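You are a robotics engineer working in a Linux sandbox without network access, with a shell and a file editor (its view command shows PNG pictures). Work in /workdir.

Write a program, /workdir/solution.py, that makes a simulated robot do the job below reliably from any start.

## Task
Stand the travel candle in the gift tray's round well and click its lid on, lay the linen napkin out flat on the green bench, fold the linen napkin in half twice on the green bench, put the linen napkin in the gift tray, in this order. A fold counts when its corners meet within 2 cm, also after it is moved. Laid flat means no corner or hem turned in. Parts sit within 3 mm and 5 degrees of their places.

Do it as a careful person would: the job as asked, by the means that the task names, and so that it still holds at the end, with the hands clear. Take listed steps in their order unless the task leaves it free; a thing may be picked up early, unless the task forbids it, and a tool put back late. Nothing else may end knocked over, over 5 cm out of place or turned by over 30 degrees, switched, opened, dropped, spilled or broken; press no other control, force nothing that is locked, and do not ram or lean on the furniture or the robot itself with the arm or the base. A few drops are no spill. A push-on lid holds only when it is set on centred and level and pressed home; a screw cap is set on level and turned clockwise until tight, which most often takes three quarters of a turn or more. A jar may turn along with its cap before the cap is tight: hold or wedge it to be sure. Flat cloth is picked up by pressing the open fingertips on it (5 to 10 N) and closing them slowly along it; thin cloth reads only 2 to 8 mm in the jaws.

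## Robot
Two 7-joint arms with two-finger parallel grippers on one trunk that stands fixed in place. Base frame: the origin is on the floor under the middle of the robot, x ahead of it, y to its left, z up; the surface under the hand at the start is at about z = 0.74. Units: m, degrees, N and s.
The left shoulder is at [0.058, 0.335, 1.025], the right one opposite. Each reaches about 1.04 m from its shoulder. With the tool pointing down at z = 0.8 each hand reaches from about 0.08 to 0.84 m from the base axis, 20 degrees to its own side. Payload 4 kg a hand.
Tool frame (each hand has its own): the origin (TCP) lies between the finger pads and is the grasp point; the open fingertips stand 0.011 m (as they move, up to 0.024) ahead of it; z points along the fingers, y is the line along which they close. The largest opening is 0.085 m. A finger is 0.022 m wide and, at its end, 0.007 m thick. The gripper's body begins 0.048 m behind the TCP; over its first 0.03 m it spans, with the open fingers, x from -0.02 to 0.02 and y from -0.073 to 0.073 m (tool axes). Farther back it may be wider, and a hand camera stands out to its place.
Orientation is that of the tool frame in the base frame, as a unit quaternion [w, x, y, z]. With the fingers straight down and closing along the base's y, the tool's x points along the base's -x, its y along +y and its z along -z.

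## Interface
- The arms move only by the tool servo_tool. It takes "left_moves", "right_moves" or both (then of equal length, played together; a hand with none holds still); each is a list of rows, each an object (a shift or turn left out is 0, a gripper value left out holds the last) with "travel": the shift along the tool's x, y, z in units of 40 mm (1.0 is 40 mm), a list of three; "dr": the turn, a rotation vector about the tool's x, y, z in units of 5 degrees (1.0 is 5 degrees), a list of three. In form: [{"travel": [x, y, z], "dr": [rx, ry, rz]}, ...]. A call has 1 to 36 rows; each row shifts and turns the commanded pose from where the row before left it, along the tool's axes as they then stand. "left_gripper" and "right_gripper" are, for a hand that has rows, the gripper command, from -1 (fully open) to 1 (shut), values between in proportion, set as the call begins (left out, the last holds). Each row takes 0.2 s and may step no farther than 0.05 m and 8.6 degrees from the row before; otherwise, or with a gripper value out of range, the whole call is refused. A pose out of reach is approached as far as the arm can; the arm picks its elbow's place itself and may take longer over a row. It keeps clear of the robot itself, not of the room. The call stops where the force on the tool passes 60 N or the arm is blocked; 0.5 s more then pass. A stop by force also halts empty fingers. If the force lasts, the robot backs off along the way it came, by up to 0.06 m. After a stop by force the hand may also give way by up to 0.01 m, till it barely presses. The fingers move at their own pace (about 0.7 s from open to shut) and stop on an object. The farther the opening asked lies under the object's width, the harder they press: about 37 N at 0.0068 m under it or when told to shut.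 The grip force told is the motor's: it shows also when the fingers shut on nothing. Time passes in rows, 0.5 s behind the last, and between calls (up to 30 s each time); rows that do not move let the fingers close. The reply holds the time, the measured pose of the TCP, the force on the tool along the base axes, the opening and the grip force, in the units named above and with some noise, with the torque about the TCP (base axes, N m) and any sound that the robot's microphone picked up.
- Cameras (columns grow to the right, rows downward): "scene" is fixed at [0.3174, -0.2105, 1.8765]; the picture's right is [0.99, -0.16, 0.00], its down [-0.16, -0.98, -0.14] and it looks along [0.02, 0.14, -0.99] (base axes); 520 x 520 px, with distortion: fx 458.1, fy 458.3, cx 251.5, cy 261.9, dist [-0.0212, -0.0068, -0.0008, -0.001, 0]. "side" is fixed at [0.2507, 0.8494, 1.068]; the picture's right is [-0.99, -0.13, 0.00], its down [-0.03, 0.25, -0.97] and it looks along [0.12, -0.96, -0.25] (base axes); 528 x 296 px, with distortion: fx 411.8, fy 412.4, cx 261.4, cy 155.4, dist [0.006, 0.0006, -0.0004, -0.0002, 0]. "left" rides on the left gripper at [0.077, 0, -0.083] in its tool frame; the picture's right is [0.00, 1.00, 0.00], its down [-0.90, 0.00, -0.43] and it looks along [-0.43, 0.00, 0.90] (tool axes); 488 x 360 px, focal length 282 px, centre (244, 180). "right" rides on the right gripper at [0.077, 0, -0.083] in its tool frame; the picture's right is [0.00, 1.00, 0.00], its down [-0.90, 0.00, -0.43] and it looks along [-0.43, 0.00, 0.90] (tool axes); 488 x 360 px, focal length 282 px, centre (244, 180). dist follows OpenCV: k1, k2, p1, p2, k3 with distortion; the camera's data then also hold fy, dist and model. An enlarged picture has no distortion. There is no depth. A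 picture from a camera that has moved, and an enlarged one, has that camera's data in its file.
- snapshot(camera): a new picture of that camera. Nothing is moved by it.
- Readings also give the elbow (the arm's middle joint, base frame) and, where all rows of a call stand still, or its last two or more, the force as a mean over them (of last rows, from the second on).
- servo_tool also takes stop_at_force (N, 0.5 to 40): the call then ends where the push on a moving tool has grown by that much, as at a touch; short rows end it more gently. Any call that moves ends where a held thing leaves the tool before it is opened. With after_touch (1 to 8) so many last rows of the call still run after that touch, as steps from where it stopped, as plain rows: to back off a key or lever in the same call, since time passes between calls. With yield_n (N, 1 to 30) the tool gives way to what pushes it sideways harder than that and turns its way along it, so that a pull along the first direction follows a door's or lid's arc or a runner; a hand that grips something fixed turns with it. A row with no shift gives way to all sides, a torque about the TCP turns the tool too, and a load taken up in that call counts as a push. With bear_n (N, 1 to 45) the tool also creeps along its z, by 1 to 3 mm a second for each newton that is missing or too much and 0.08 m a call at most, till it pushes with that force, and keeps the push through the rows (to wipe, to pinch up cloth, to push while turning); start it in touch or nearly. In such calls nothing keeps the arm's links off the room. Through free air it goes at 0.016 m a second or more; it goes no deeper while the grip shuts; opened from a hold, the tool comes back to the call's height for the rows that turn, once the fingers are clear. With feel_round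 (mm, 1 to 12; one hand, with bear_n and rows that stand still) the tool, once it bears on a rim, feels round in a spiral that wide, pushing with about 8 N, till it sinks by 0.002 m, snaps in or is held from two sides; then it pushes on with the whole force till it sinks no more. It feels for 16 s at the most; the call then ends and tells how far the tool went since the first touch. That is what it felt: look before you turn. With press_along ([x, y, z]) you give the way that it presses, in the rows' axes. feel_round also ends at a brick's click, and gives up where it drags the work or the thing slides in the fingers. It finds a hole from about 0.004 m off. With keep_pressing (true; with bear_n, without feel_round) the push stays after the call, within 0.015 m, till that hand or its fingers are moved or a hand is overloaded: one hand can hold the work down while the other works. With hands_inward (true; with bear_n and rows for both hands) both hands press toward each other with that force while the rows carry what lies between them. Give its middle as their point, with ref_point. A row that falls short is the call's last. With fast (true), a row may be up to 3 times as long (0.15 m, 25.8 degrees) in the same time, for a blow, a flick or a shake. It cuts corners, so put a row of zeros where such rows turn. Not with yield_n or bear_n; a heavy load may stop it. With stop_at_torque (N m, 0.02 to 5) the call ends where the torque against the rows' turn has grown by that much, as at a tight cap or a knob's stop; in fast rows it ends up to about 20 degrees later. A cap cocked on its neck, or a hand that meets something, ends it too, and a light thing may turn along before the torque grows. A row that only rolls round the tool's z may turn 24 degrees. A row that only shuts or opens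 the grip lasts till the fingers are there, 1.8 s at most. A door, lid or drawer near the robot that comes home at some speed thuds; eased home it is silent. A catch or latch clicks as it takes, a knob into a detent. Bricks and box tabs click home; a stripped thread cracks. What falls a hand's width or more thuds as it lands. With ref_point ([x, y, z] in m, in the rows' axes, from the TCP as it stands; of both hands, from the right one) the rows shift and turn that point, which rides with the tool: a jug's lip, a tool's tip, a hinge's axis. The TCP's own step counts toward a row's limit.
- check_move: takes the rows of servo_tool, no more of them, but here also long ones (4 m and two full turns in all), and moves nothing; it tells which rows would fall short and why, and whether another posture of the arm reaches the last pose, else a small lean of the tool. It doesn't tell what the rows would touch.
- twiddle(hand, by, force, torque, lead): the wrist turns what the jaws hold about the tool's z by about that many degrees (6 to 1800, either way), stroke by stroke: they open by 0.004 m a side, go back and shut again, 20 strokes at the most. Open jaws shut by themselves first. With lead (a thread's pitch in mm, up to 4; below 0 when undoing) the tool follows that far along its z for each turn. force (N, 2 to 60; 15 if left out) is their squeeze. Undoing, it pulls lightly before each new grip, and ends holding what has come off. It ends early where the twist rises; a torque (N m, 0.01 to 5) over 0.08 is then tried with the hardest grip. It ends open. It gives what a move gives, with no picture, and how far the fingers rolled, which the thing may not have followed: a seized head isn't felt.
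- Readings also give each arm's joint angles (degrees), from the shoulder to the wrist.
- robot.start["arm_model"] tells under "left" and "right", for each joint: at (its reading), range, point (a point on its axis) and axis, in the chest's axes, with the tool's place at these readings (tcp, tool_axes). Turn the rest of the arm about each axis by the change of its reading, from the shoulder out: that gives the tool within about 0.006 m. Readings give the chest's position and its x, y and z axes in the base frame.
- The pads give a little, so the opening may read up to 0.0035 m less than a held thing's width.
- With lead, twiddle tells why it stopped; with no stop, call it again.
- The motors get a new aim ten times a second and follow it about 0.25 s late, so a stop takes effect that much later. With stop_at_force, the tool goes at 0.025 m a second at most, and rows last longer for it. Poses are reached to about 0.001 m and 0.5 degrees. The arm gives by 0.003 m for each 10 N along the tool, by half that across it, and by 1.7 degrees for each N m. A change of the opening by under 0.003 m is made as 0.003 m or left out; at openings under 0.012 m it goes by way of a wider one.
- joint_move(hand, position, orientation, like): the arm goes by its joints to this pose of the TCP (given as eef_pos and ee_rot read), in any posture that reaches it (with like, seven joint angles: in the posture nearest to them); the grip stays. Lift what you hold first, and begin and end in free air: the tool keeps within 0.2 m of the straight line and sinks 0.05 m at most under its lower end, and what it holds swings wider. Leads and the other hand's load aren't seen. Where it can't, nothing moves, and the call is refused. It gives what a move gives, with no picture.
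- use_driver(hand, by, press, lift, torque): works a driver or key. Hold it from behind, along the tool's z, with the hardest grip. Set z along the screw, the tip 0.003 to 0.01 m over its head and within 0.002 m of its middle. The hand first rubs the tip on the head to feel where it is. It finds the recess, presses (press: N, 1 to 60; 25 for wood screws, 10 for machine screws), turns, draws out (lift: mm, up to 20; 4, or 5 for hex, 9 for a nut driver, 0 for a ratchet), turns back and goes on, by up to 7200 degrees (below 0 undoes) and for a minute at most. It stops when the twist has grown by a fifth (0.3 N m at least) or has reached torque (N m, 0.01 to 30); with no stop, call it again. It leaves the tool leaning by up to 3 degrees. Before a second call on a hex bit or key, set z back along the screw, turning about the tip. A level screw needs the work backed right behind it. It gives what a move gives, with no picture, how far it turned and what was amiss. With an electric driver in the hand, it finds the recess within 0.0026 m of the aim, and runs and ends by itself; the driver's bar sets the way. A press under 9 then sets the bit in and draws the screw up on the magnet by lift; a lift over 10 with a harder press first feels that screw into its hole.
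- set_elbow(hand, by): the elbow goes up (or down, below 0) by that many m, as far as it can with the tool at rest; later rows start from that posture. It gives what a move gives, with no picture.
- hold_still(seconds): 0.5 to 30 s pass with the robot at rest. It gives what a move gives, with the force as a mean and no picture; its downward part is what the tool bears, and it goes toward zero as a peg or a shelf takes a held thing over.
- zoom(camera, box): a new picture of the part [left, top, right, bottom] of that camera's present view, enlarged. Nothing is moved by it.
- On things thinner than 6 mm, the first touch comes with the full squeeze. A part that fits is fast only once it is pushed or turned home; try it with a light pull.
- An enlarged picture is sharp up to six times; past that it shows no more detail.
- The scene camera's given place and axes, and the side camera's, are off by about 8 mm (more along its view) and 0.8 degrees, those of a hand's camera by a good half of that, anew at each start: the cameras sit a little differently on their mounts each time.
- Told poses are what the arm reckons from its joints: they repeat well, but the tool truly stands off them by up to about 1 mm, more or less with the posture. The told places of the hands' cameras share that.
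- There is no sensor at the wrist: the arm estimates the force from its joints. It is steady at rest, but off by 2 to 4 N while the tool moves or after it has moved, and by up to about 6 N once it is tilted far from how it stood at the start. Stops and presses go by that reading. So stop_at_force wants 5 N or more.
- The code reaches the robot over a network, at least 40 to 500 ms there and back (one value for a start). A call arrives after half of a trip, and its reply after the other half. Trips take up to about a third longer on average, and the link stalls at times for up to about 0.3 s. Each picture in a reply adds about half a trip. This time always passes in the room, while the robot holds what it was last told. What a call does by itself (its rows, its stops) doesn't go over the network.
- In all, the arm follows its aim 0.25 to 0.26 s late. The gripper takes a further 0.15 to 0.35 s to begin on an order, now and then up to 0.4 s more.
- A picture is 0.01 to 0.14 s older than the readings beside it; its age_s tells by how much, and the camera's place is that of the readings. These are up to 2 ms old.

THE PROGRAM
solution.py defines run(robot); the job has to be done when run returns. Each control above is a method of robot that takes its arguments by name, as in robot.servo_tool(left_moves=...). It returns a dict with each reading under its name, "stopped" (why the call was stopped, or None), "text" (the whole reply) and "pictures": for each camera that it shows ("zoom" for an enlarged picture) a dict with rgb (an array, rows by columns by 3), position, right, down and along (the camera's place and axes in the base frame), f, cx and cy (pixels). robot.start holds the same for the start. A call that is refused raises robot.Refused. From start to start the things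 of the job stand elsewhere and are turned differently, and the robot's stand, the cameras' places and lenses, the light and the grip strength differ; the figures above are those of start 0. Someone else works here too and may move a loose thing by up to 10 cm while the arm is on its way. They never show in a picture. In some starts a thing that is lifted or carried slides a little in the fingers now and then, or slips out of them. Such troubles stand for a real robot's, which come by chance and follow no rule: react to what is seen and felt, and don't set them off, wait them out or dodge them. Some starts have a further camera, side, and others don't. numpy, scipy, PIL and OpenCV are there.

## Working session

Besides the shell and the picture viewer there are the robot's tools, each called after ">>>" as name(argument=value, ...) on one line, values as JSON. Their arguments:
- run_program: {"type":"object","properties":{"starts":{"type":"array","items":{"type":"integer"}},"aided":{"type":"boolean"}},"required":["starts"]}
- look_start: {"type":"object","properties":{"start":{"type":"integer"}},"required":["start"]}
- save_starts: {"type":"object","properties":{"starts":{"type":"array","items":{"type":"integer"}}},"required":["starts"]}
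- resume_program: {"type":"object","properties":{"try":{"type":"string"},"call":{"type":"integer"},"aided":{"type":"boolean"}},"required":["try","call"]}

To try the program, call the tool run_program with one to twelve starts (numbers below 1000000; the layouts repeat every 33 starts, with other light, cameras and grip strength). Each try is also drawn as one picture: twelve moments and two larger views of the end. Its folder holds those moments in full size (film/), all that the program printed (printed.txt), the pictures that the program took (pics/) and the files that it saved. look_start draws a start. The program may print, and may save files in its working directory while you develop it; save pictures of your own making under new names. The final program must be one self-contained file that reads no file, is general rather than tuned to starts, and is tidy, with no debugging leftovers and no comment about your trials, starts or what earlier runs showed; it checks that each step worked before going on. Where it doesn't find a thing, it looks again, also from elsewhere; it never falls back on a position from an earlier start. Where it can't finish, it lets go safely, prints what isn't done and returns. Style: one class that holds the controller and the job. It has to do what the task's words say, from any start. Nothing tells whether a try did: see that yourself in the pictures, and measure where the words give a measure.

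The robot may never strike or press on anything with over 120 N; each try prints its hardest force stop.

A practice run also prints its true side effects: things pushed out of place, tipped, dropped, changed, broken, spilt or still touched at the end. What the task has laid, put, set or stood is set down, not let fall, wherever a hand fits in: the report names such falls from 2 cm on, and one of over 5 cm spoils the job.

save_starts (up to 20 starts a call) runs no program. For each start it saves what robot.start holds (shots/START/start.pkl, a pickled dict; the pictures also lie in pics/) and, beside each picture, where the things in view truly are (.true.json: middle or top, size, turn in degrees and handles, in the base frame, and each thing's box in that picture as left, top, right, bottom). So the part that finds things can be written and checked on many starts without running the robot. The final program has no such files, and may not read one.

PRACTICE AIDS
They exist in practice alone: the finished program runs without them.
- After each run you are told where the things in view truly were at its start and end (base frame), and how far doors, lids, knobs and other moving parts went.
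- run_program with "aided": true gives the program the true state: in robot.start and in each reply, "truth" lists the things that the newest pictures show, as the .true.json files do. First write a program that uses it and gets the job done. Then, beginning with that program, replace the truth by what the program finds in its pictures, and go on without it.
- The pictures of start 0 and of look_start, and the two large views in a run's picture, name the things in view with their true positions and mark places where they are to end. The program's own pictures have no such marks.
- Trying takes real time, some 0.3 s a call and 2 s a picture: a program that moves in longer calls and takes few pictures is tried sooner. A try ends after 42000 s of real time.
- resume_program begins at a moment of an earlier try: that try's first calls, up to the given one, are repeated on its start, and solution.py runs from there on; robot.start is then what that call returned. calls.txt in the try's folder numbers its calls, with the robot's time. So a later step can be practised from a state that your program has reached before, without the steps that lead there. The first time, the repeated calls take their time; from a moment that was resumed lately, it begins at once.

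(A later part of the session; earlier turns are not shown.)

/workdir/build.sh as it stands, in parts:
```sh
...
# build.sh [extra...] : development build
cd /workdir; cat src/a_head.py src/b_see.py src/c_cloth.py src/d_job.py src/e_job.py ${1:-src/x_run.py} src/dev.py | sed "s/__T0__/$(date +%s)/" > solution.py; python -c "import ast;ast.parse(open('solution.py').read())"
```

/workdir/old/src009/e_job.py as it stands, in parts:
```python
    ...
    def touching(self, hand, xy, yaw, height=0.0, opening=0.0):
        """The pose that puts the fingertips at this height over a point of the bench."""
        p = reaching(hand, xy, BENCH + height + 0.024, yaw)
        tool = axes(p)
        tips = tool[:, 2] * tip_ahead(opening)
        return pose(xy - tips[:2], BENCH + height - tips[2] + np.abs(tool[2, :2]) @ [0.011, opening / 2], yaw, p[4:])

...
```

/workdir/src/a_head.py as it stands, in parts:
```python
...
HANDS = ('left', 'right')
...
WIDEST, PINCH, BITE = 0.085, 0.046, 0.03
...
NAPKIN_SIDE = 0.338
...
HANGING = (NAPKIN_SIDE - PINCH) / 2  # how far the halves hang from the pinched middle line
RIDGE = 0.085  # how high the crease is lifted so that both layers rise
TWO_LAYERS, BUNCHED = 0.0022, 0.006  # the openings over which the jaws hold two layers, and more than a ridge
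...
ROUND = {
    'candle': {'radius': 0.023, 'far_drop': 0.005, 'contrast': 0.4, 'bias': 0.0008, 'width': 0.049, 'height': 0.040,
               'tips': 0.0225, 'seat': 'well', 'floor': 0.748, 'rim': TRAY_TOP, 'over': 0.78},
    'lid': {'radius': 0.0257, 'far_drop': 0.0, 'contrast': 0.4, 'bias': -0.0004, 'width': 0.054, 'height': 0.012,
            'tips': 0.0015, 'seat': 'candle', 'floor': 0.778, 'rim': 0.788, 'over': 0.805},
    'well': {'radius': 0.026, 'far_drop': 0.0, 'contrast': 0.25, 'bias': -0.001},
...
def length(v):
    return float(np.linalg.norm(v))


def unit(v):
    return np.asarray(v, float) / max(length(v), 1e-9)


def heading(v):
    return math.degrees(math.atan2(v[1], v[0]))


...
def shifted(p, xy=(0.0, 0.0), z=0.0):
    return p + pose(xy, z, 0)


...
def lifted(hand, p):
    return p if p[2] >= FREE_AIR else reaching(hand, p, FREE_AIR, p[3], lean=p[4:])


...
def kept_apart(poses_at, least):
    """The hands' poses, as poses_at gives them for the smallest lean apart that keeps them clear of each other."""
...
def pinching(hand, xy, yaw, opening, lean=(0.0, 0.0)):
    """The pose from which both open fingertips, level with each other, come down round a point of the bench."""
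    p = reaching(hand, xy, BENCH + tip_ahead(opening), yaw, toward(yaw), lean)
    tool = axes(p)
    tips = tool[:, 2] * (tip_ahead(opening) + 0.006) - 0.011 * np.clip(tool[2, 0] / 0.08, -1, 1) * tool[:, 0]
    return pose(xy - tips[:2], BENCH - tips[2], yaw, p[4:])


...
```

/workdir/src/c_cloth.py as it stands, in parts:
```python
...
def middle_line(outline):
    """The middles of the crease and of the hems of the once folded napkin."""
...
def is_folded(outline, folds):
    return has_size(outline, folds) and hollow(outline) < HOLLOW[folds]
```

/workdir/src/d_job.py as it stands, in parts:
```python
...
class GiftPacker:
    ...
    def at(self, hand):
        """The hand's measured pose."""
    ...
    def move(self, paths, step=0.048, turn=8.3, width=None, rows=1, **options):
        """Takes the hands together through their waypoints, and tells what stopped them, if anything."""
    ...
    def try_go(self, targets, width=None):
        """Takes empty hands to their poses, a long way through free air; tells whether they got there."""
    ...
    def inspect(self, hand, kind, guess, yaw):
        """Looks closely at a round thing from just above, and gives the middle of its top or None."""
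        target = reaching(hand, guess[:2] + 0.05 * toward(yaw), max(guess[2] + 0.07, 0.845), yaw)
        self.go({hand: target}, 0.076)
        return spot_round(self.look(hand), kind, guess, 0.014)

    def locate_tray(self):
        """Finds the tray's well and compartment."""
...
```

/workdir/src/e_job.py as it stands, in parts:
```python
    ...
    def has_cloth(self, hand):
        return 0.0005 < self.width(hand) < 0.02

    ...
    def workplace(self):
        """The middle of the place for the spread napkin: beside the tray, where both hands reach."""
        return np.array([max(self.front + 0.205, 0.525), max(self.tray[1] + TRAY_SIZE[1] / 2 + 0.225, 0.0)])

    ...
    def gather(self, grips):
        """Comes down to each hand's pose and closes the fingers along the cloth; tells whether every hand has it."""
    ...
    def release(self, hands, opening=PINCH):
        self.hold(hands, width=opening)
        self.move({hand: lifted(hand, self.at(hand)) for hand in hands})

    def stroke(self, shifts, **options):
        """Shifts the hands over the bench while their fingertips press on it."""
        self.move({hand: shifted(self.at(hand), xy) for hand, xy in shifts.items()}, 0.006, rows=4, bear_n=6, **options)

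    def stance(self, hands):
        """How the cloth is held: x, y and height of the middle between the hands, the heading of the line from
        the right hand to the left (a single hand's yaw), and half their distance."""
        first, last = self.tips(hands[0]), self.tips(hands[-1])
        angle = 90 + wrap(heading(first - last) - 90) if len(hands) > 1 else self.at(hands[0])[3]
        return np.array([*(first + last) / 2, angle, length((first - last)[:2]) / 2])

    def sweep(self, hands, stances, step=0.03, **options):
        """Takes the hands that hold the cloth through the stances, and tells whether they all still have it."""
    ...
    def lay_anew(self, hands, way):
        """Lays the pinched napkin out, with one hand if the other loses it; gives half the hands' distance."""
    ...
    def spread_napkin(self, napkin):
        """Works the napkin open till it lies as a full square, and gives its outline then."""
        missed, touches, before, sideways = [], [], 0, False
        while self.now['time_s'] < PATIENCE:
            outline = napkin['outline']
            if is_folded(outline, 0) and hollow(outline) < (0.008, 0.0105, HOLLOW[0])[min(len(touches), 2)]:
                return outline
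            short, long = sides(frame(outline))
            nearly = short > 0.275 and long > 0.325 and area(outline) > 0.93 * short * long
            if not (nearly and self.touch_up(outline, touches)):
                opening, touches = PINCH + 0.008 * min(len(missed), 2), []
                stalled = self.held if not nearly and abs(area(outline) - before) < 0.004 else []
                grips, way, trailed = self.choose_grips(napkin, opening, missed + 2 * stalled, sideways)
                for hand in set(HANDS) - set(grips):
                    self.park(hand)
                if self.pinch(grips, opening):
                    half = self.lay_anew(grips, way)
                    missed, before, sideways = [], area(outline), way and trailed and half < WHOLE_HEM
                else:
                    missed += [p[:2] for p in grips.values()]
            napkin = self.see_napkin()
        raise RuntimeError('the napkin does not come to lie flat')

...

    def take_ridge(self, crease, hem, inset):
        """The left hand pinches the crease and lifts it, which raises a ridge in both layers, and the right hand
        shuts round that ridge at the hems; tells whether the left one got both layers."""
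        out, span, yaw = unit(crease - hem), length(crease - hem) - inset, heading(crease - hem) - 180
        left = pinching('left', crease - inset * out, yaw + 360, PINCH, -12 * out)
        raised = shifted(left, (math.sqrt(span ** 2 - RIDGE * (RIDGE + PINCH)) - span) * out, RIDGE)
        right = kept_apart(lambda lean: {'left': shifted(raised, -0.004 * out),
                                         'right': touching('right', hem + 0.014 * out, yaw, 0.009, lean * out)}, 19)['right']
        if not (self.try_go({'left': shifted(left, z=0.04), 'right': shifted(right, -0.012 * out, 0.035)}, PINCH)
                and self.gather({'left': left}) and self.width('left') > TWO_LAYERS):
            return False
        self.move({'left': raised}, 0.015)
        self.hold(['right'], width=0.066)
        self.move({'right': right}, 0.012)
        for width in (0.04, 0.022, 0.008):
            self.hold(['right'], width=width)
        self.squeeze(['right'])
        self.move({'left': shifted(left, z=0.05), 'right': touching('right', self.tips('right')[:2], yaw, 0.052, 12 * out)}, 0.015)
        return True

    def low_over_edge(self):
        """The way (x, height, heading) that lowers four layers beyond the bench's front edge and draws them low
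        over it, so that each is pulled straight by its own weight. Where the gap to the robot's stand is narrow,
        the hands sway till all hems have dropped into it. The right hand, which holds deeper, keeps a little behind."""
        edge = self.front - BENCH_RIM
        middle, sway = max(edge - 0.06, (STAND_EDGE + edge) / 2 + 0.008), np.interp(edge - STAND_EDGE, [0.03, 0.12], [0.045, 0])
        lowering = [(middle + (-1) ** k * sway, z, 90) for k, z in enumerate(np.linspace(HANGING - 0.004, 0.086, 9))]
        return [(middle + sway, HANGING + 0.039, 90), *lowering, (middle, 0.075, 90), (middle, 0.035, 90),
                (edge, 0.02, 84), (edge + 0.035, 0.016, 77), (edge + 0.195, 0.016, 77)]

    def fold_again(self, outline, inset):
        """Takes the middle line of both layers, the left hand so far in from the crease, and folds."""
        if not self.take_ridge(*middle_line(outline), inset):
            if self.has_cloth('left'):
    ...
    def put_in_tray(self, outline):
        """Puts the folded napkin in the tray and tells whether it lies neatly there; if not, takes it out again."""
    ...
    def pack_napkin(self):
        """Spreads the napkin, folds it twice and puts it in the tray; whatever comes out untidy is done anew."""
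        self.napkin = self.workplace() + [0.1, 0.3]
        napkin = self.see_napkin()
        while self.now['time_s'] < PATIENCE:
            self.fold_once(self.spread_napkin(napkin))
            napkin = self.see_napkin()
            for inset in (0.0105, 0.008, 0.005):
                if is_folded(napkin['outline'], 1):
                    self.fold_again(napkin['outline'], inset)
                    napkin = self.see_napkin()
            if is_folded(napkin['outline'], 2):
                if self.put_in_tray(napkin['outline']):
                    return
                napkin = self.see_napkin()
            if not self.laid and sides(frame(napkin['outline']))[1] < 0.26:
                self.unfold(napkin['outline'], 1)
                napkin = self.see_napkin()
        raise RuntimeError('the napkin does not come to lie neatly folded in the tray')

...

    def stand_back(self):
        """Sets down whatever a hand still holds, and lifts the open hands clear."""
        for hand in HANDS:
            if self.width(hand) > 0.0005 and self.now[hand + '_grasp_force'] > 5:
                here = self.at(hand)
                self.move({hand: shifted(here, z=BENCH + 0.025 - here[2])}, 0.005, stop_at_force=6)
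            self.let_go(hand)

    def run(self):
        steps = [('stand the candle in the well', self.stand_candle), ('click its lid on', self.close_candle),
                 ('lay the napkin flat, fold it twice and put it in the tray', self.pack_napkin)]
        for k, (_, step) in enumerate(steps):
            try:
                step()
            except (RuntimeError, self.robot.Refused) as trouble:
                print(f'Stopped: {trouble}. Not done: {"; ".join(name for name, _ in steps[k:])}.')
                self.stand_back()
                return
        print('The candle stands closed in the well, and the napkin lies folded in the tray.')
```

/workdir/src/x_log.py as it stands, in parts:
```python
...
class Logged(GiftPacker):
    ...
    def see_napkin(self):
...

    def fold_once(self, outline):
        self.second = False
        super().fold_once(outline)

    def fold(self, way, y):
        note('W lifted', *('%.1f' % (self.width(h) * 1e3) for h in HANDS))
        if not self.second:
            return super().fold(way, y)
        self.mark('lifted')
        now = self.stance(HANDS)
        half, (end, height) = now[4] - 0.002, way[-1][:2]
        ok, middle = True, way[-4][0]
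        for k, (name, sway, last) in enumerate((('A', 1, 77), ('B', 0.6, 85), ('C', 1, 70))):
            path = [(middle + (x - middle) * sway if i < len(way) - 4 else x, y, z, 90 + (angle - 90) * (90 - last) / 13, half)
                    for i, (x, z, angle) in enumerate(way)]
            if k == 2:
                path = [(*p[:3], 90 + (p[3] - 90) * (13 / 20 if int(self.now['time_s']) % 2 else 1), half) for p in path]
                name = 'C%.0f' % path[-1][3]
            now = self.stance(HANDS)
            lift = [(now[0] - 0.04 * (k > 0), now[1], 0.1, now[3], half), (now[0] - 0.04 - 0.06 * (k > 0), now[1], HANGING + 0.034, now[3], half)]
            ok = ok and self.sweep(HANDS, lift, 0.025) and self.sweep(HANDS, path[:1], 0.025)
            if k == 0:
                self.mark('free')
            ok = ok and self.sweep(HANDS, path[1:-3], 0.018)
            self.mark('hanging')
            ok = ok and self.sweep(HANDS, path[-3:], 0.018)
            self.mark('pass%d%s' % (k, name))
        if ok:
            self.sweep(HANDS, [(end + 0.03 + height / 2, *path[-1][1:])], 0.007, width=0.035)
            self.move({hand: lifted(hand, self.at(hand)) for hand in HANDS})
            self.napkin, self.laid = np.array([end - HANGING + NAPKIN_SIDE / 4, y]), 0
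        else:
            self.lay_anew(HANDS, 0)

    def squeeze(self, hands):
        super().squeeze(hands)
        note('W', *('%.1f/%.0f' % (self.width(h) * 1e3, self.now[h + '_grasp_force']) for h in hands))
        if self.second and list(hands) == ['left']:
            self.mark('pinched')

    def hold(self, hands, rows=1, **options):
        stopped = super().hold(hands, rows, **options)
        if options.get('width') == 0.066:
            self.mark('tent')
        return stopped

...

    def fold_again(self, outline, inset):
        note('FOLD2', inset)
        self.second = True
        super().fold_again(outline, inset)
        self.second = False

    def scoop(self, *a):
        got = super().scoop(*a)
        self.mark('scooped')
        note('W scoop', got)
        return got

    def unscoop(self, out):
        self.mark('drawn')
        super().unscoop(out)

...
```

```bash
cd /workdir && cat sum.sh an31.py p1.py; ./sum.sh 027 | cut -c1-900
```

```text
#!/bin/bash
for f in runs/$1_*; do echo "== $f $(grep -o 'VARIANT [0-9.]*' $f/log.txt)"; awk '/^#/{n=$1} / t=[0-9]/{match($0,/ t=[0-9]+/); t=substr($0,RSTART+3,RLENGTH-3)} /^    (STATE|TRAY)/{s=$0; sub(/^ +/,"",s); sub(/STATE /,"",s); sub(/ a0\.[0-9]+/,"",s); last=s; if(show||/TRAY/){printf "%s{%s} ",n,s}; show=0} /^    FLAT/{printf "\n  FLAT@%s ",t; show=1} /^    W lifted/{printf "W%s/%s ",$3,$4} /^    FOLD2/{printf "F2 "; show=1} /^    FIX/{printf "unfold "} /^    (Trace|Runt)/{print} END{print "end",t}' $f/log.txt | sed 's/, /,/g'; done
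import re,glob,ast,sys,numpy as np
for f in sorted(glob.glob(f'runs/{sys.argv[1]}*/log.txt')):
    c=None;P={};st=0;t=0
    def show(tag,extra=''):
        d=c[order]; mid=d.mean(0); g=max(np.linalg.norm(a-b) for a in d for b in d)*1e3
        if tag in('hanging','free'): print(f[14:17],n,tag.ljust(8),'len',*('%4.0f'%v for v in (P['r'][2]-.024-d[:,2])*1e3),' y',*('%4.0f'%v for v in (d[:,1]-P['r'][1])*1e3),' x',*('%4.0f'%v for v in (d[:,0]-P['r'][0])*1e3)); return
        print(f[14:17],n,tag.ljust(8),'gap %3.0f'%g,'x',*('%4.0f'%v for v in (d[:,0]-mid[0])*1e3),' y',*('%4.0f'%v for v in (d[:,1]-mid[1])*1e3),' z',*('%2.0f'%v for v in d[:,2]*1e3-741),extra)
    for l in open(f):
        m=re.search(r'nap (\[\[.*\]\]) open ([\d.]+)',l)
        if m: c=np.array(ast.literal_eval(m[1]))
        if l.startswith('#'):
            n=int(l.split()[0][1:]); m=re.search(r' t=(\d+)',l); t=m[1] if m else t
            for h,p in re.findall(r'\| ([lr]) (\[.*?\])',l): P[h]=np.array(ast.literal_eval(p))
        if l.startswith('    FLAT'):
            near, far = np.argsort(c[:, 0])[:2], np.argsort(c[:, 0])[2:]
            near, far = near[np.argsort(-c[near, 1])], far[np.argsort(-c[far, 1])]
            order=[near[0], far[0], far[1], near[1]]; st=0
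        if l.startswith('    STATE'): last=l.strip()
        if l.startswith('    FOLD2'): print('\n'+f[14:17],n,'t',t,last); st=1
        if st and l.startswith('    W lifted'): print('   ',l.strip())
        if l.startswith('    MARK') and (len(sys.argv)<3 or l.split()[1] in sys.argv[2:]): show(l.split()[1]); st=1
        if st and l.startswith(('    STATE','    TRAY')): show(l.split()[0],' '.join(l.split()[1:7])); st=0
import sys
from cv import *
items=[]
for a in sys.argv[3:]:
    run,*ks=a.split(':'); C=load(run)
    for k in ks:
        k=int(k); im=pic(C,k)['rgb']; im=np.clip(im*(240/np.percentile(im,99.5)),0,255).astype(np.uint8)
        items.append((f"{run.split('start')[1]}#{k}",im))
sheet(items,int(sys.argv[1]),int(sys.argv[2]))
== runs/027_start858 VARIANT 0.258

  FLAT@445 W2.1/2.1 #219{[173,338] h8 0.52 top10 [11,1]} F2 W2.5/3.2 #264{[171,178] h20 0.26 top18 [6,7,15,1,20,21]} #290{TRAY [171,184] h16 0.26 top30 [5,46,10,43,14,47] False 0.0 629.9} unfold end 1072
== runs/027_start860 VARIANT 0.208
end 1155
== runs/027_start862 VARIANT 0.208

  FLAT@522 W2.0/2.0 #213{[173,341] h18 0.5 top19 [8,5]} F2 W2.8/2.8 #262{[171,173] h12 0.25 top22 [33,30,26,8,34,36]} #288{TRAY [169,175] h49 0.26 top21 [14,8,36,8,40,41] True 0.0 776.4} unfold end 1318
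== runs/027_start866 VARIANT 0.258

  FLAT@601 W2.0/2.0 #265{[172,338] h7 0.52 top11 [3,10]} F2 W2.4/3.3 #312{[173,174] h14 0.26 top20 [30,27,33,6,12,17]} #338{TRAY [168,174] h18 0.26 top22 [9,7,17,5,12,14] True 0.0 802.6} unfold 
  FLAT@1060 W2.0/2.0 #464{[173,337] h10 0.5 top9 [1,4]} F2 W3.5/3.3 #509{[167,171] h11 0.25 top27 [18,25,21,8,29,33]} #537{TRAY [171,174] h18 0.25 top30 [15,20,11,6,25,28] True 0.0 1262.4} end 1262
== runs/027_start870 VARIANT 0.208

  FLAT@379 W1.9/1.9 #191{[172,338] h7 0.51 top10 [4,2]} F2 W2.3/3.0 #238{[171,173] h15 0.25 top17 [10,10,22,4,24,24]} #264{TRAY [171,175] h19 0.26 top22 [10,12,4,6,12,13] True 0.0 567.2} unfold 
  FLAT@1060 W1.9/1.9 #476{[173,339] h8 0.5 top9 [4,3]} F2 W2.3/3.4 #523{[174,176] h15 0.25 top16 [15,14,6,4,14,11]} #551{TRAY [171,174] h11 0.27 top20 [12,11,4,1,11,11] True 0.0 1262.0} end 1262
== runs/027_start871 VARIANT 0.258

  FLAT@627 W2.4/2.4 #289{[175,338] h10 0.51 top19 [3,21]} F2 #319{[192,246] h71 0.3 top48 [136,144,51,16,92,103]} 
  FLAT@1067 W2.0/2.0 #469{[173,336] h8 0.5 top18 [1,3]} F2 W3.2/3.2 #513{[172,174] h13 0.25 top15 [8,4,3,10,8,2]} #541{TRAY [170,175] h8 0.26 top20 [4,3,2,6,5,1] True 0.0 1279.7} end 1279
== runs/027_start873 VARIANT 0.258

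  FLAT@1148 W2.0/2.0 #560{[173,340] h8 0.52 top8 [7,4]} F2 W2.4/3.1 #607{[171,174] h15 0.25 top18 [5,7,4,11,9,5]} #633{TRAY [172,174] h11 0.25 top22 [5,6,3,11,8,4] True 0.0 1345.8} end 1345
== runs/027_start889 VARIANT 0.208

  FLAT@554 W2.0/2.0 #264{[173,337] h7 0.51 top9 [1,5]} F2 W2.5/3.1 #311{[170,172] h14 0.25 top28 [3,7,34,7,37,36]} #339{TRAY [168,171] h13 0.26 top31 [2,6,32,7,33,32] True 0.0 758.6} unfold 
  FLAT@1031 W2.0/2.0 #474{[174,337] h12 0.5 top18 [19,5]} F2 W2.5/3.1 #521{[168,176] h11 0.25 top23 [6,25,19,25,22,21]} #547{TRAY [168,171] h16 0.26 top24 [7,23,19,23,23,20] True 0.0 1233.2} end 1233
== runs/027_start893 VARIANT 0.208

  FLAT@448 W1.9/1.9 #231{[173,339] h7 0.52 top8 [5,4]} F2 W2.9/3.2 #280{[165,168] h11 0.24 top29 [14,23,57,10,49,39]} #306{TRAY [177,181] h24 0.26 top28 [3,9,26,6,24,18] True 0.0 652.7} unfold end 1150
== runs/027_start895 VARIANT 0.21

  FLAT@412 W2.0/2.9 #213{[171,339] h13 0.5 top17 [4,4]} F2 W3.2/3.2 #262{[167,172] h10 0.25 top31 [150,4,7,147,149,6]} unfold 
  FLAT@1167 W2.0/2.0 #525{[172,341] h9 0.51 top15 [7,39]} F2 W2.9/3.2 #574{[174,189] h27 0.27 top20 [30,40,8,45,29,41]} unfold end 1361
== runs/027_start903 VARIANT 0.208

  FLAT@441 W1.9/1.9 #189{[171,341] h6 0.5 top5 [2,3]} F2 W2.9/3.6 #238{[167,174] h14 0.25 top23 [31,27,23,21,22,5]} #264{TRAY [170,170] h12 0.25 top31 [22,23,20,2,5,4] True 0.0 678.3} unfold end 1292
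== runs/027_start922 VARIANT 0.208

  FLAT@815 W2.0/2.0 #371{[172,343] h9 0.51 top9 [5,4]} F2 #403{[172,174] h15 0.25 top43 [42,50,12,11,31,38]} end 946
```

```bash
cd /workdir && cat src/c_cloth.py
```

```text
# ---------------------------------------------------------------------- finding the napkin

def cross(a, b):
    return a[..., 0] * b[..., 1] - a[..., 1] * b[..., 0]


def trace(mask, points):
    """A mask's outline, counterclockwise, with a point every millimetre."""
    cells = max(cv2.findContours(mask.astype(np.uint8), cv2.RETR_EXTERNAL, cv2.CHAIN_APPROX_NONE)[0], key=len)[:, 0]
    line = gaussian_filter1d(points[cells[:, 1], cells[:, 0], :2], 1.2, axis=0, mode='wrap')
    line = line if cross(line, np.roll(line, -1, 0)).sum() > 0 else line[::-1]
    line = np.vstack([line, line[0]])
    run = np.append(0, np.cumsum(np.linalg.norm(np.diff(line, axis=0), axis=1)))
    return np.column_stack([np.interp(np.arange(0, run[-1], 0.001), run, c) for c in line.T])


def find_napkin(views, points, free):
    """The napkin on the free points: its outline, where that is red, and whether all of it shows; or None."""
    bare, covered = bench_map(views, points)
    cell, covered = points[1, 0, 0] - points[0, 0, 0], covered & free
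    linen = np.any([sample(v, v['clear'] & (v['warm'] > 0.2) & (np.abs(v['blue'] - 0.02) < 0.08), points) > 0.5
                    for v in views], 0)
    red = np.any([sample(v, v['clear'] & (v['warm'] > 0.55), points) > 0.5 for v in views], 0)
    parts = [b for b in blobs(shrink(covered, 4)) if (b & linen).sum() > max(0.4 * b.sum(), 0.004 / cell ** 2)
             and (b & red).sum() > 0.004 * b.sum()]
    if not parts:
        return None
    mask = grow(parts[0], 9) & grow(shrink(covered, 2), 3) & covered
    outline = trace(mask, points)
    return {'outline': outline, 'red': cKDTree(points[red & mask][:, :2]).query(outline)[0] < 0.006,
            'whole': bare[grow(mask, 3) & ~mask].mean() > 0.97}


def find_newcomer(before, after, points):
    """The outline of what has come into the tray between two views of it, or None."""
    change = np.abs(sample(after, after['warm'], points) - sample(before, before['warm'], points)) > 0.05
    parts = blobs(shrink(grow(change & (sample(after, after['clear'], points) > 0.99), 2), 10))
    return trace(grow(parts[0], 12) & shrink(grow(change, 3), 3), points) if parts else None


def inner_angles(outline, reach):
    back, ahead = np.roll(outline, reach, 0) - outline, np.roll(outline, -reach, 0) - outline
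    return np.degrees(np.arctan2(cross(ahead, back), (ahead * back).sum(1))) % 360


def vertex(outline, k, reach=30):
    """The outline at its point k: the place, the way inward, and how much it looks like a corner of the napkin."""
    sides = [np.take(outline, k + way * np.arange(6, reach + 6), 0, mode='wrap') for way in (1, -1)]
    middles, ways = [s.mean(0) for s in sides], [unit(s[-10:].mean(0) - s[:10].mean(0)) for s in sides]
    tip = middles[0] + ways[0] * cross(middles[1] - middles[0], ways[1]) / max(cross(*ways), 0.2)
    bent = max(np.abs(cross(s - m, w)).max() for s, m, w in zip(sides, middles, ways))
    blunt = np.linalg.norm(outline - tip, axis=1).min()
    angle = heading([ways[0] @ ways[1], cross(*ways)]) % 360
    return {'index': k, 'at': tip if blunt < 0.006 else outline[k], 'inward': toward(heading(ways[0]) + angle / 2),
            'angle': angle,
            'square': 1 / (1 + ((angle - 90) / (15 if angle > 90 else 30)) ** 2 + ((blunt + 2 * bent) / 0.007) ** 2)}


def vertices(outline):
    angles = inner_angles(outline, 30)
    return [vertex(outline, k) for k in np.flatnonzero((angles < 150) & (angles == minimum_filter1d(angles, 30, mode='wrap')))]


def ranked_pairs(napkin, trailing, weights):
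    """Pairs of points that likely lie on one hem, at best at its corners: (score, first, next), the best first.

    trailing tells for each point of the outline how far it lies behind the edge that was last held: what hung
    lowest is a true corner or hem, while the held edge may be a mere fold. weights tell how much that counts
    for the point that trails less and for the one that trails more. In a heap, a red stripe marks a hem; once
    the napkin is open, a puckered hem comes first, to be stretched.
    """
    outline = napkin['outline']
    jutting, notches = vertices(outline), np.clip(inner_angles(outline, 20) - 190, 0, None)
    opened = area(outline) > OPENED
    plain = [dict(vertex(outline, k), square=0.0) for k in range(0, len(outline), 25)]
    pairs = []
    for a, b in itertools.chain(itertools.permutations(jutting, 2), itertools.product(jutting, plain),
                                itertools.product(plain, jutting)):
        between = (a['index'] + np.arange((b['index'] - a['index']) % len(outline))) % len(outline)
        span, way, run = length(b['at'] - a['at']), unit(b['at'] - a['at']), len(between) / 1000
        if span < 0.17 or run > 0.45:
            continue
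        straight = 1 / (1 + (np.abs(cross(outline[between] - a['at'], way)).max() / 0.02) ** 2)
        fitting = 1 / (1 + ((span - np.clip(span, 0.3, 0.34)) / 0.015) ** 2)
        limit = min(0.21 + 0.2 * straight, NAPKIN_SIDE + 0.013)
        behind = np.sort(np.clip(trailing[[a['index'], b['index']]], 0, 0.25))
        puckered = notches[between].max() > 55 and behind[1] > 0.06
        score = (1.4 * max(a['square'], b['square']) + 0.7 * min(a['square'], b['square']) + straight * (0.3 + fitting)
                 + 3 * min(run, limit) - 6 * max(run - limit, 0) - notches[between].sum() / 2500 + behind @ weights
                 + (2.5 * puckered if opened else 0.8 * napkin['red'][between].mean()))
        pairs.append((score, a, b))
    return sorted(pairs, key=lambda pair: -pair[0])


def inside(outline, points):
    """How far each point lies inside the outline."""
    distance, k = cKDTree(outline).query(points)
    along = np.roll(outline, -3, 0) - np.roll(outline, 3, 0)
    return distance * np.sign(cross(along[k], points - outline[k]))


def pinch_spot(outline, point, closing, opening):
    """The place nearest to a point at which both fingertips stand on the cloth, and how far off that is."""
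    spots = grid_around(point, 0.06, CELL, 0)[..., :2].reshape(-1, 2)
    margin = np.minimum(*(inside(outline, spots + s * (opening / 2 + 0.0035) * closing) for s in (1, -1)))
    off = np.linalg.norm(spots - point, axis=1) + 5 * np.clip(0.007 - margin, 0, None)
    return spots[off.argmin()], off.min()


def frame(outline):
    """The corners of the smallest rectangle round the outline, counterclockwise from the near left one."""
    box = cv2.boxPoints(cv2.minAreaRect((outline * 1000).astype(np.float32))).astype(float) / 1000
    return np.array(sorted(box, key=lambda c: (heading(c - box.mean(0)) - 90) % 360))


def sides(box):
    """The rectangle's short and long side."""
    return np.sort(np.linalg.norm(box[:2] - box[1:3], axis=1))


def hollow(outline):
    """How far the outline stays behind the rectangle round it, at the worst place."""
    box = frame(outline)
    rim = np.linspace(box, np.roll(box, -1, 0), 40).reshape(-1, 1, 2)
    return np.linalg.norm(rim - outline, axis=2).min(1).max()


def square_rim(outline):
    """Points along each side of the square that the whole napkin could fill, in the order of the frame."""
    box = frame(outline)
    for k in (1, 3):
        lack = NAPKIN_SIDE - length(box[k] - box[0])
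        if lack > 0.012:
            box = box + lack * np.outer(np.sign((box - box.mean(0)) @ (box[k] - box[0])), unit(box[k] - box[0]))
    return np.linspace(box, np.roll(box, -1, 0), 40, axis=1)


def flaws(outline):
    """Where the outline stays behind the whole napkin's square: (point of the square, point of the outline)."""
    rim = square_rim(outline).reshape(-1, 2)
    lacks, nearest = cKDTree(outline).query(rim)
    found = []
    while lacks.max() > 0.0085:
        k = lacks.argmax()
        found.append((rim[k], outline[nearest[k]]))
        lacks[np.linalg.norm(rim - rim[k], axis=1) < 0.06] = 0
    return found


def middle_line(outline):
    """The middles of the crease and of the hems of the once folded napkin."""
    box = frame(outline)
    crease, hem = (outline[np.linalg.norm(outline - box[k].mean(0), axis=1).argmin()] for k in ([2, 3], [0, 1]))
    out = turned(unit(box[0] + box[3] - box[1] - box[2]), -90)
    crease, hem = (box.mean(0) + (end - box.mean(0)) @ out * out for end in (crease, hem))
    return hem + out * min(length(crease - hem), NAPKIN_SIDE / 2 + 0.002), hem


def area(outline):
    return cross(outline, np.roll(outline, -1, 0)).sum() / 2


def has_size(outline, folds):
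    """Whether the outline is as long and wide as the napkin folded so many times; 0 for the napkin laid flat."""
    off = sides(frame(outline)) - NAPKIN_SIDE / np.array([[1, 1], [2, 1], [2, 2]][folds])
    return off.min() > -SHORTFALL[folds] and off.max() < EXCESS[folds]


def is_folded(outline, folds):
    return has_size(outline, folds) and hollow(outline) < HOLLOW[folds]
```

```bash
cd /workdir && ls runs/027_start862 runs/027_start862/film | head -40; grep -n -B12 -A8 "MARK tent" runs/027_start862/log.txt | cut -c1-260 | sed -n 1,40p
```

```text
runs/027_start862:
calls.pkl
calls.txt
film
film.png
log.txt
pics
printed.txt
solution.py

runs/027_start862/film:
00_0s.png
01_45s.png
02_89s.png
03_148s.png
04_210s.png
05_302s.png
06_433s.png
07_608s.png
08_801s.png
09_999s.png
10_1178s.png
11_1319s.png
259-#218 servo_tool {'left_moves': 1} real 3 t=574.4 | l [0.5739, 0.0218, 0.769] F[-0.9, 1.0, 0.9] w0.046 g0.0
260-#219 servo_tool {'left_moves': 6, 'bear_n': 8} real 7 t=576.6 | l [0.5727, 0.0207, 0.7643] F[-3.5, 2.7, 9.3] w0.0464 g1.0
261-#220 servo_tool {'left_moves': 2, 'bear_n': 8, 'left_gripper': 0.882} real 10 t=579.2 | l [0.5739, 0.0199, 0.7668] F[-1.6, 1.3, 9.1] w0.0064 g5.5
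262-#221 servo_tool {'left_moves': 1, 'left_gripper': 1.0} real 26 t=585.2 | l [0.5739, 0.0199, 0.7668] F[-1.6, 1.4, 9.2] w0.0064 g5.5
263-#222 servo_tool {'left_moves': 1, 'left_gripper': 0.779} real 8 t=587.1 | l [0.574, 0.0196, 0.7672] F[-0.3, -0.8, 0.7] w0.0096 g0.1
264-#223 servo_tool {'left_moves': 1, 'left_gripper': 1.0} real 6 t=588.8 | l [0.5741, 0.0198, 0.767] F[-0.1, 0.8, 2.9] w0.0028 g34.2
265-    W 2.8/34
266-#224 snapshot {'camera': 'right'} real 3 nap [[0.452, -0.153, 0.743], [0.454, -0.145, 0.741], [0.439, 0.178, 0.741], [0.442, 0.174, 0.742]] open 0.48 top 0.76
267-    MARK pinched
268-#225 servo_tool {'left_moves': 7} real 14 t=592.0 | l [0.5302, 0.0193, 0.8464] F[-0.7, 0.7, -0.4] w0.0028 g34.0
269-#226 servo_tool {'right_moves': 1, 'right_gripper': -0.553} real 6 t=593.8 | r [0.418, 0.0122, 0.8103] F[1.1, -1.1, 1.4] w0.066 g0.1
270-#227 snapshot {'camera': 'right'} real 2 nap [[0.459, -0.132, 0.744], [0.46, -0.125, 0.741], [0.449, 0.162, 0.741], [0.451, 0.157, 0.742]] open 0.37 top 0.838
271:    MARK tent
272-#228 servo_tool {'right_moves': 4} real 7 t=596.4 | r [0.43, 0.0123, 0.7763] F[2.5, -2.4, 1.3] w0.066 g0.1
273-#229 servo_tool {'right_moves': 1, 'right_gripper': 0.059} real 22 t=602.4 | r [0.43, 0.0122, 0.7766] F[2.5, -2.4, 1.3] w0.04 g0.0
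274-#230 servo_tool {'right_moves': 1, 'right_gripper': 0.482} real 22 t=608.4 | r [0.43, 0.0122, 0.7765] F[2.4, -2.4, 1.4] w0.02 g0.0
275-#231 servo_tool {'right_moves': 1, 'right_gripper': 0.812} real 8 t=610.1 | r [0.43, 0.0122, 0.7767] F[2.5, -2.4, 1.5] w0.0052 g1.0
276-#232 servo_tool {'right_moves': 1, 'right_gripper': 1.0} real 8 t=611.7 | r [0.4299, 0.0122, 0.7768] F[2.5, -2.4, 1.6] w0.0028 g33.8
277-    W 2.8/34
278-#233 servo_tool {'left_moves': 4, 'right_moves': 4} real 11 t=613.5 | l [0.5649, 0.0172, 0.8181] F[-15.0, 0.9, 4.1] w0.0028 g33.7 | r [0.4413, 0.0107, 0.8184] F[14.7, -0.6, -3.8] w0.0028 g34.1
279-    W lifted 2.8 2.8
```

```bash
cd /workdir && python an31.py 027 free | grep -v -e STATE -e TRAY -e '^$' | cut -c1-150
```

```text
    W lifted 2.5 3.2
858 241 free     len  106  115  126  118  y  -29  -21  -12  -13  x  -38  -31  -24  -13
    W lifted 2.8 2.8
862 237 free     len  101  112  121   96  y  -19  -27  -11  -57  x  -49  -51  -26    4
    W lifted 2.4 3.3
866 289 free     len   87  112  102  106  y    0  -37  -38  -23  x  -76  -12   -2   21
    W lifted 3.5 3.3
866 486 free     len  110  119  126  118  y   18  -13   10  -20  x  -47  -38  -20  -12
    W lifted 2.3 3.0
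870 213 free     len  110  124  118   95  y  -33  -17  -26  -26  x  -25  -17   17   52
    W lifted 2.3 3.4
870 498 free     len  110  117  128  121  y  -16  -28  -16  -19  x  -45  -45  -34    3
    W lifted 3.2 3.2
871 490 free     len  114  119  123  119  y  -38  -34  -32  -18  x  -28  -18    2   23
    W lifted 2.4 3.1
873 584 free     len  107  119  124  118  y  -20  -24   -3  -12  x   -6  -13    1    8
    W lifted 2.5 3.1
889 286 free     len  108  123  120  111  y   -1  -11  -22  -17  x  -54   -7   17   24
    W lifted 2.5 3.1
889 496 free     len  106  127  127  114  y   18  -15  -22  -30  x  -59  -14   19    7
    W lifted 2.9 3.2
893 255 free     len  114  120  116   98  y  -23  -19  -33  -23  x  -13  -22   -5   48
    W lifted 3.2 3.2
895 237 free     len  114  118  121  107  y  -24  -29  -29   -7  x  -25  -13    8   45
    W lifted 2.9 3.2
895 549 free     len  111  116  146  101  y  -19  -12  -17   -8  x  -17   -3   16   14
    W lifted 2.9 3.6
903 213 free     len  125  131  124  123  y   -8   -1  -15    5  x  -10    5   26   28
```

```bash
cd /workdir && python p1.py 4 420 027_start862:227:234:237 027_start870:203:210:213 027_start895:227:234:237 2>&1 | tail -3; grep -n -B1 -E "MARK (tent|lifted|free)" runs/027_start870/log.txt runs/027_start895/log.txt runs/027_start862/log.txt | grep snapshot | cut -c1-60
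```

```text
runs/027_start870/log.txt-242-#203 snapshot {'camera': 'righ
runs/027_start870/log.txt-252-#210 snapshot {'camera': 'righ
runs/027_start870/log.txt-256-#213 snapshot {'camera': 'righ
runs/027_start870/log.txt-611-#488 snapshot {'camera': 'righ
runs/027_start870/log.txt-621-#495 snapshot {'camera': 'righ
runs/027_start870/log.txt-625-#498 snapshot {'camera': 'righ
runs/027_start895/log.txt-260-#227 snapshot {'camera': 'righ
runs/027_start895/log.txt-270-#234 snapshot {'camera': 'righ
runs/027_start895/log.txt-274-#237 snapshot {'camera': 'righ
runs/027_start895/log.txt-660-#537 snapshot {'camera': 'righ
runs/027_start895/log.txt-672-#546 snapshot {'camera': 'righ
runs/027_start895/log.txt-676-#549 snapshot {'camera': 'righ
runs/027_start862/log.txt-270-#227 snapshot {'camera': 'righ
runs/027_start862/log.txt-280-#234 snapshot {'camera': 'righ
runs/027_start862/log.txt-284-#237 snapshot {'camera': 'righ
```

View /workdir/runs/027_start862/film/07_608s.png

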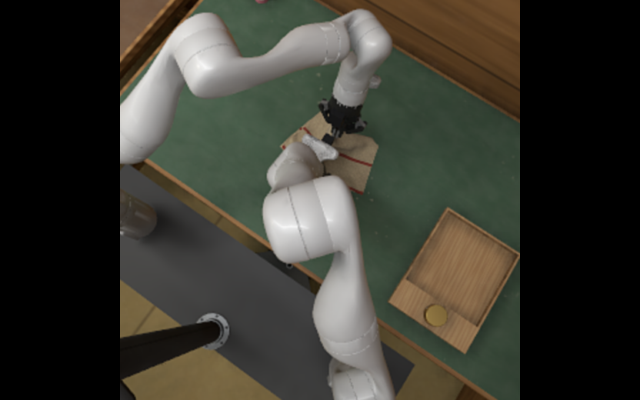

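View /workdir/v/m.png

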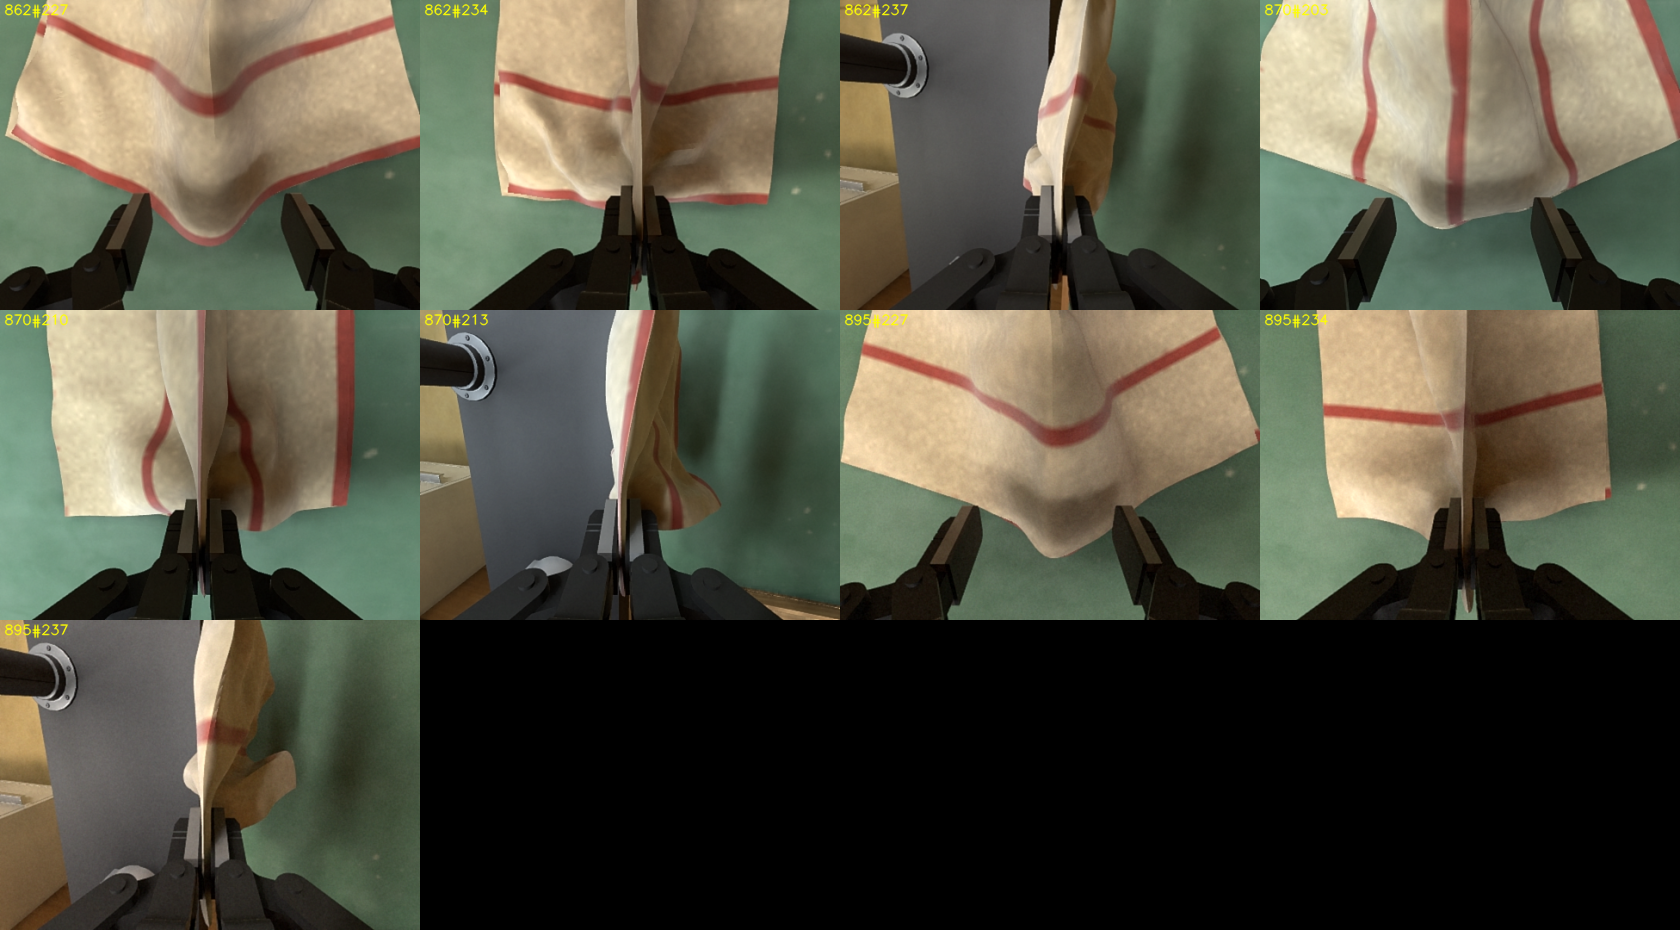

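```bash
cd /workdir && cp src/e_job.py old/e_job_027.py && cp src/x_log.py old/x_log_027.py && python - <<'EOF'
import re
p='src/e_job.py'; s=open(p).read()

# fold tells whether it got through
old=s[s.index("    def fold(self, way, y):"):s.index("    def fold_once(self, outline):")]
new='''    def fold(self, way, y):
        """Lifts the pinched middle line till both halves hang free, and lays them down along the way, which gives
        x, height and heading of the line between the hands. Tells whether both hands kept the cloth."""
        now = self.stance(HANDS)
        half, (end, height) = now[4] - 0.002, way[-1][:2]
        lift = [(*now[:2], 0.1, now[3], half), (now[0] - 0.04, now[1], HANGING + 0.034, now[3], half)]
        path = [(x, y, z, angle, half) for x, z, angle in way]
        if not (self.sweep(HANDS, lift, 0.025) and self.sweep(HANDS, path[:1], 0.025) and self.sweep(HANDS, path[1:], 0.018)):
            self.lay_anew(HANDS, 0)
            return False
        self.sweep(HANDS, [(end + 0.03 + height / 2, *path[-1][1:])], 0.007, width=0.035)
        self.move({hand: lifted(hand, self.at(hand)) for hand in HANDS})
        self.napkin, self.laid = np.array([end - HANGING + NAPKIN_SIDE / 4, y]), 0
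        return True

'''
s=s.replace(old,new)

old=s[s.index("    def take_ridge(self"):s.index("    def low_over_edge(self)")]
new='''    def take_ridge(self, crease, hem, inset):
        """The left hand pinches the crease and lifts it, which raises a ridge in both layers. The right hand closes
        round that ridge at the hems, and grips it once it is level again, so that the layers will hang straight.
        Tells whether the left hand got both layers."""
        out, span, yaw = unit(crease - hem), length(crease - hem) - inset, heading(crease - hem) - 180
        left = pinching('left', crease - inset * out, yaw + 360, PINCH, -12 * out)
        raised = shifted(left, (math.sqrt(span ** 2 - RIDGE * (RIDGE + PINCH)) - span) * out, RIDGE)

        def right(lean):
            return touching('right', hem + 0.014 * out, yaw, 0.009, lean * out)

        around = kept_apart(lambda lean: {'left': shifted(raised, -0.004 * out), 'right': right(lean)}, 19)['right']
        level = kept_apart(lambda lean: {'left': touching('left', hem + (span - 0.003) * out, yaw + 360, 0.012, -lean * out),
                                         'right': right(lean)}, 10)
        if not (self.try_go({'left': shifted(left, z=0.04), 'right': shifted(around, -0.012 * out, 0.035)}, PINCH)
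                and self.gather({'left': left}) and self.width('left') > TWO_LAYERS):
            return False
        self.move({'left': raised}, 0.015)
        self.hold(['right'], width=0.066)
        self.move({'right': around}, 0.012)
        for width in (0.04, 0.022, 0.012):
            self.hold(['right'], width=width)
        self.move(level, 0.012)
        self.squeeze(['right'])
        return True

    def tauten(self):
        """Lifts the ridge off the bench and stretches it between the hands."""
        x, y, _, angle, half = self.stance(HANDS)
        self.sweep(HANDS, [(x, y, 0.05, angle, half - 0.001)], 0.015)
        self.sweep(HANDS, [(x, y, 0.05, angle, half + 0.008)], 0.001, stop_at_force=5)

'''
s=s.replace(old,new)

old=s[s.index("    def fold_again(self"):s.index("    def scoop(self")]
new='''    def fold_again(self, outline, inset):
        """Takes the middle line of both layers, the left hand so far in from the crease, and folds; tells whether
        the hands got through with it."""
        if not self.take_ridge(*middle_line(outline), inset):
            if self.has_cloth('left'):
                self.stroke({'left': (0, 0)}, width=PINCH)
            self.release(HANDS)
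            return False
        if not TWO_LAYERS < self.width('right') < BUNCHED:
            self.lay_anew(HANDS, 0)
            return False
        self.tauten()
        return self.fold(self.low_over_edge(), self.workplace()[1] - 0.035)

'''
s=s.replace(old,new)

old=s[s.index("            napkin = self.see_napkin()\n            for inset in"):s.index("                if self.put_in_tray(")]
new='''            napkin, folded = self.see_napkin(), False
            for inset in (0.0105, 0.008, 0.005):
                if is_folded(napkin['outline'], 1):
                    folded = self.fold_again(napkin['outline'], inset)
                    napkin = self.see_napkin()
            if folded and is_folded(napkin['outline'], 2):
'''
s=s.replace(old,new)

old=s[s.index("    def stand_back(self):"):]
new='''    def check_candle(self):
        """Makes sure that the closed candle has stayed in the well."""
        for _ in range(2):
            top = self.inspect('right', 'lid', np.append(self.well, ROUND['lid']['floor'] + ROUND['lid']['height']), -70)
            self.move({'right': lifted('right', self.at('right'))})
            if top is not None:
                return
            self.locate_tray()
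        raise RuntimeError('the closed candle is no longer in the well')

'''+old.replace('''                 ('lay the napkin flat, fold it twice and put it in the tray', self.pack_napkin)]''',
'''                 ('lay the napkin flat, fold it twice and put it in the tray', self.pack_napkin),
                 ('see the candle still in its place', self.check_candle)]''')
s=s[:s.index("    def stand_back(self):")]+new
open(p,'w').write(s)
EOF
sed -n '/^def spot_round/,/^def find_round/p;/^def find_tray/,/^$/p' src/b_see.py; sed -n '/^def find_tray/,$p' src/b_see.py | head -50; cat h2.py
```

```text
def spot_round(view, kind, guess, reach):
    """The middle of the top of the candle, lid or well near the guess, or None."""
    top, score = fit_round(view, kind, guess, reach)
    top[:2] -= ROUND[kind]['bias'] * unit((top - view['at'])[:2])
    if kind == 'well':
        return top if score > 0.3 else None
    patch = grid_around((0, 0), 0.03, 0.001, 0)
    radius, colour = np.linalg.norm(patch, axis=-1), sample(view, has_colour(view, kind), top + patch)
    alone = kind == 'lid' or colour[radius > 0.027].mean() < 0.12
    return top if score > 0.3 and colour[radius < 0.017].mean() > 0.85 and alone else None


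def find_round(view, kind):
def find_tray(view):
    """The middle of the wood that shows on the bench and, if that is the whole tray, its long axis."""
    points = grid_around(view['at'], 0.6, CELL, TRAY_TOP)
    covered = bench_map([view], points)[1]
    wood = sample(view, (view['warm'] > 0.25) & (view['blue'] < -0.06), points) > 0.5
    for blob in blobs(shrink(covered, 5)):
        if (blob & wood).sum() > max(0.6 * blob.sum(), 0.004 / CELL ** 2):
            box = cv2.minAreaRect((points[grow(blob, 5)][:, :2] * 1000).astype(np.float32))
            corners = cv2.boxPoints(box).astype(float) / 1000
            short, long = sorted(np.diff(corners[:3], axis=0), key=length)
            whole = np.abs([length(long), length(short)] - TRAY_SIZE).max() < 0.025
            return corners.mean(0), unit(long) if whole else None
    return None, None

def find_tray(view):
    """The middle of the wood that shows on the bench and, if that is the whole tray, its long axis."""
    points = grid_around(view['at'], 0.6, CELL, TRAY_TOP)
    covered = bench_map([view], points)[1]
    wood = sample(view, (view['warm'] > 0.25) & (view['blue'] < -0.06), points) > 0.5
    for blob in blobs(shrink(covered, 5)):
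        if (blob & wood).sum() > max(0.6 * blob.sum(), 0.004 / CELL ** 2):
            box = cv2.minAreaRect((points[grow(blob, 5)][:, :2] * 1000).astype(np.float32))
            corners = cv2.boxPoints(box).astype(float) / 1000
            short, long = sorted(np.diff(corners[:3], axis=0), key=length)
            whole = np.abs([length(long), length(short)] - TRAY_SIZE).max() < 0.025
            return corners.mean(0), unit(long) if whole else None
    return None, None


import sys; sys.path.insert(0,'/workdir')
from cv import *
from st import groups
from fake import G,Fake,load
J=G['GiftPacker']
def outl(run,i): return pickle.load(open(f'ds/{run}.pkl','rb'))[i]['napkin']
def rect(c,a,b,t=0):
    pts=grid_around(c,.3,.0015,0); d=pts[...,:2]-c; o=trace((abs(d@toward(t))<a/2)&(abs(d@toward(t+90))<b/2),pts); return {'outline':o,'red':np.zeros(len(o),bool),'whole':True}
FRONT=float(sys.argv[1]); TY=float(sys.argv[2]); X=max(FRONT+.205,.525); Y=max(TY+.336,0); V=int(sys.argv[3])
def cal(s): s.front=FRONT; s.well=np.array([FRONT+.08,TY]); s.tray=s.well+[.111,0]; s.tray_axis=np.array([-1.,0])
J.stand_candle=cal
for n in ('locate_tray','close_candle'): setattr(J,n,lambda s:None)
J.see_napkin=lambda s:seq.pop(0); J.look=lambda s,h:True
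G['project']=lambda v,p:np.ones((4,2))*50; Fake.zoom=lambda s,**k:s.r
G['find_newcomer']=lambda *a:rect((FRONT+.224,TY),.17,.17)['outline']
o=Fake.servo_tool
def st_(s,**k):
    r=o(s,**k)
    for h in HANDS: r[h+'_width']=max(r[h+'_width'],0.004); r[h+'_grasp_force']=20*(r[h+'_width']<0.005)
    ps={h:job_at(r,h) for h in HANDS}
    if V: print({a.replace('_moves','').replace('_gripper','G'):(len(b) if 'moves' in a else round(b,2)) for a,b in k.items()},*[np.round(ps[h],3) for h in HANDS if h+'_moves' in k],'gap %.3f'%gap(*[arm_balls(h,ps[h]) for h in HANDS]))
    r['time_s']+=float(sys.argv[4]); return r
Fake.thing=lambda s,n:None
Fake.servo_tool=st_
def job_at(r,h):
    j=J.__new__(J); j.now=r; return j.at(h)
st=load('008_start2')[0][2]
F=lambda:[rect((X,Y),.336,.336),rect((FRONT+.122,max(Y,.02)),.172,.338,3),rect((FRONT+.14,Y-.035),.17,.17,3)]
seq=F()+F() if V else [outl('008_start28',0),outl('012_start27',2),outl('013_start5',7),outl('013_start5',7),outl('013_start5',7)]+F()[:2]+[rect((FRONT+.122,max(Y,.02)),.17,.19,3)]+F()+F()
try: G['_run'](Fake(st))
except IndexError: print('end')
```

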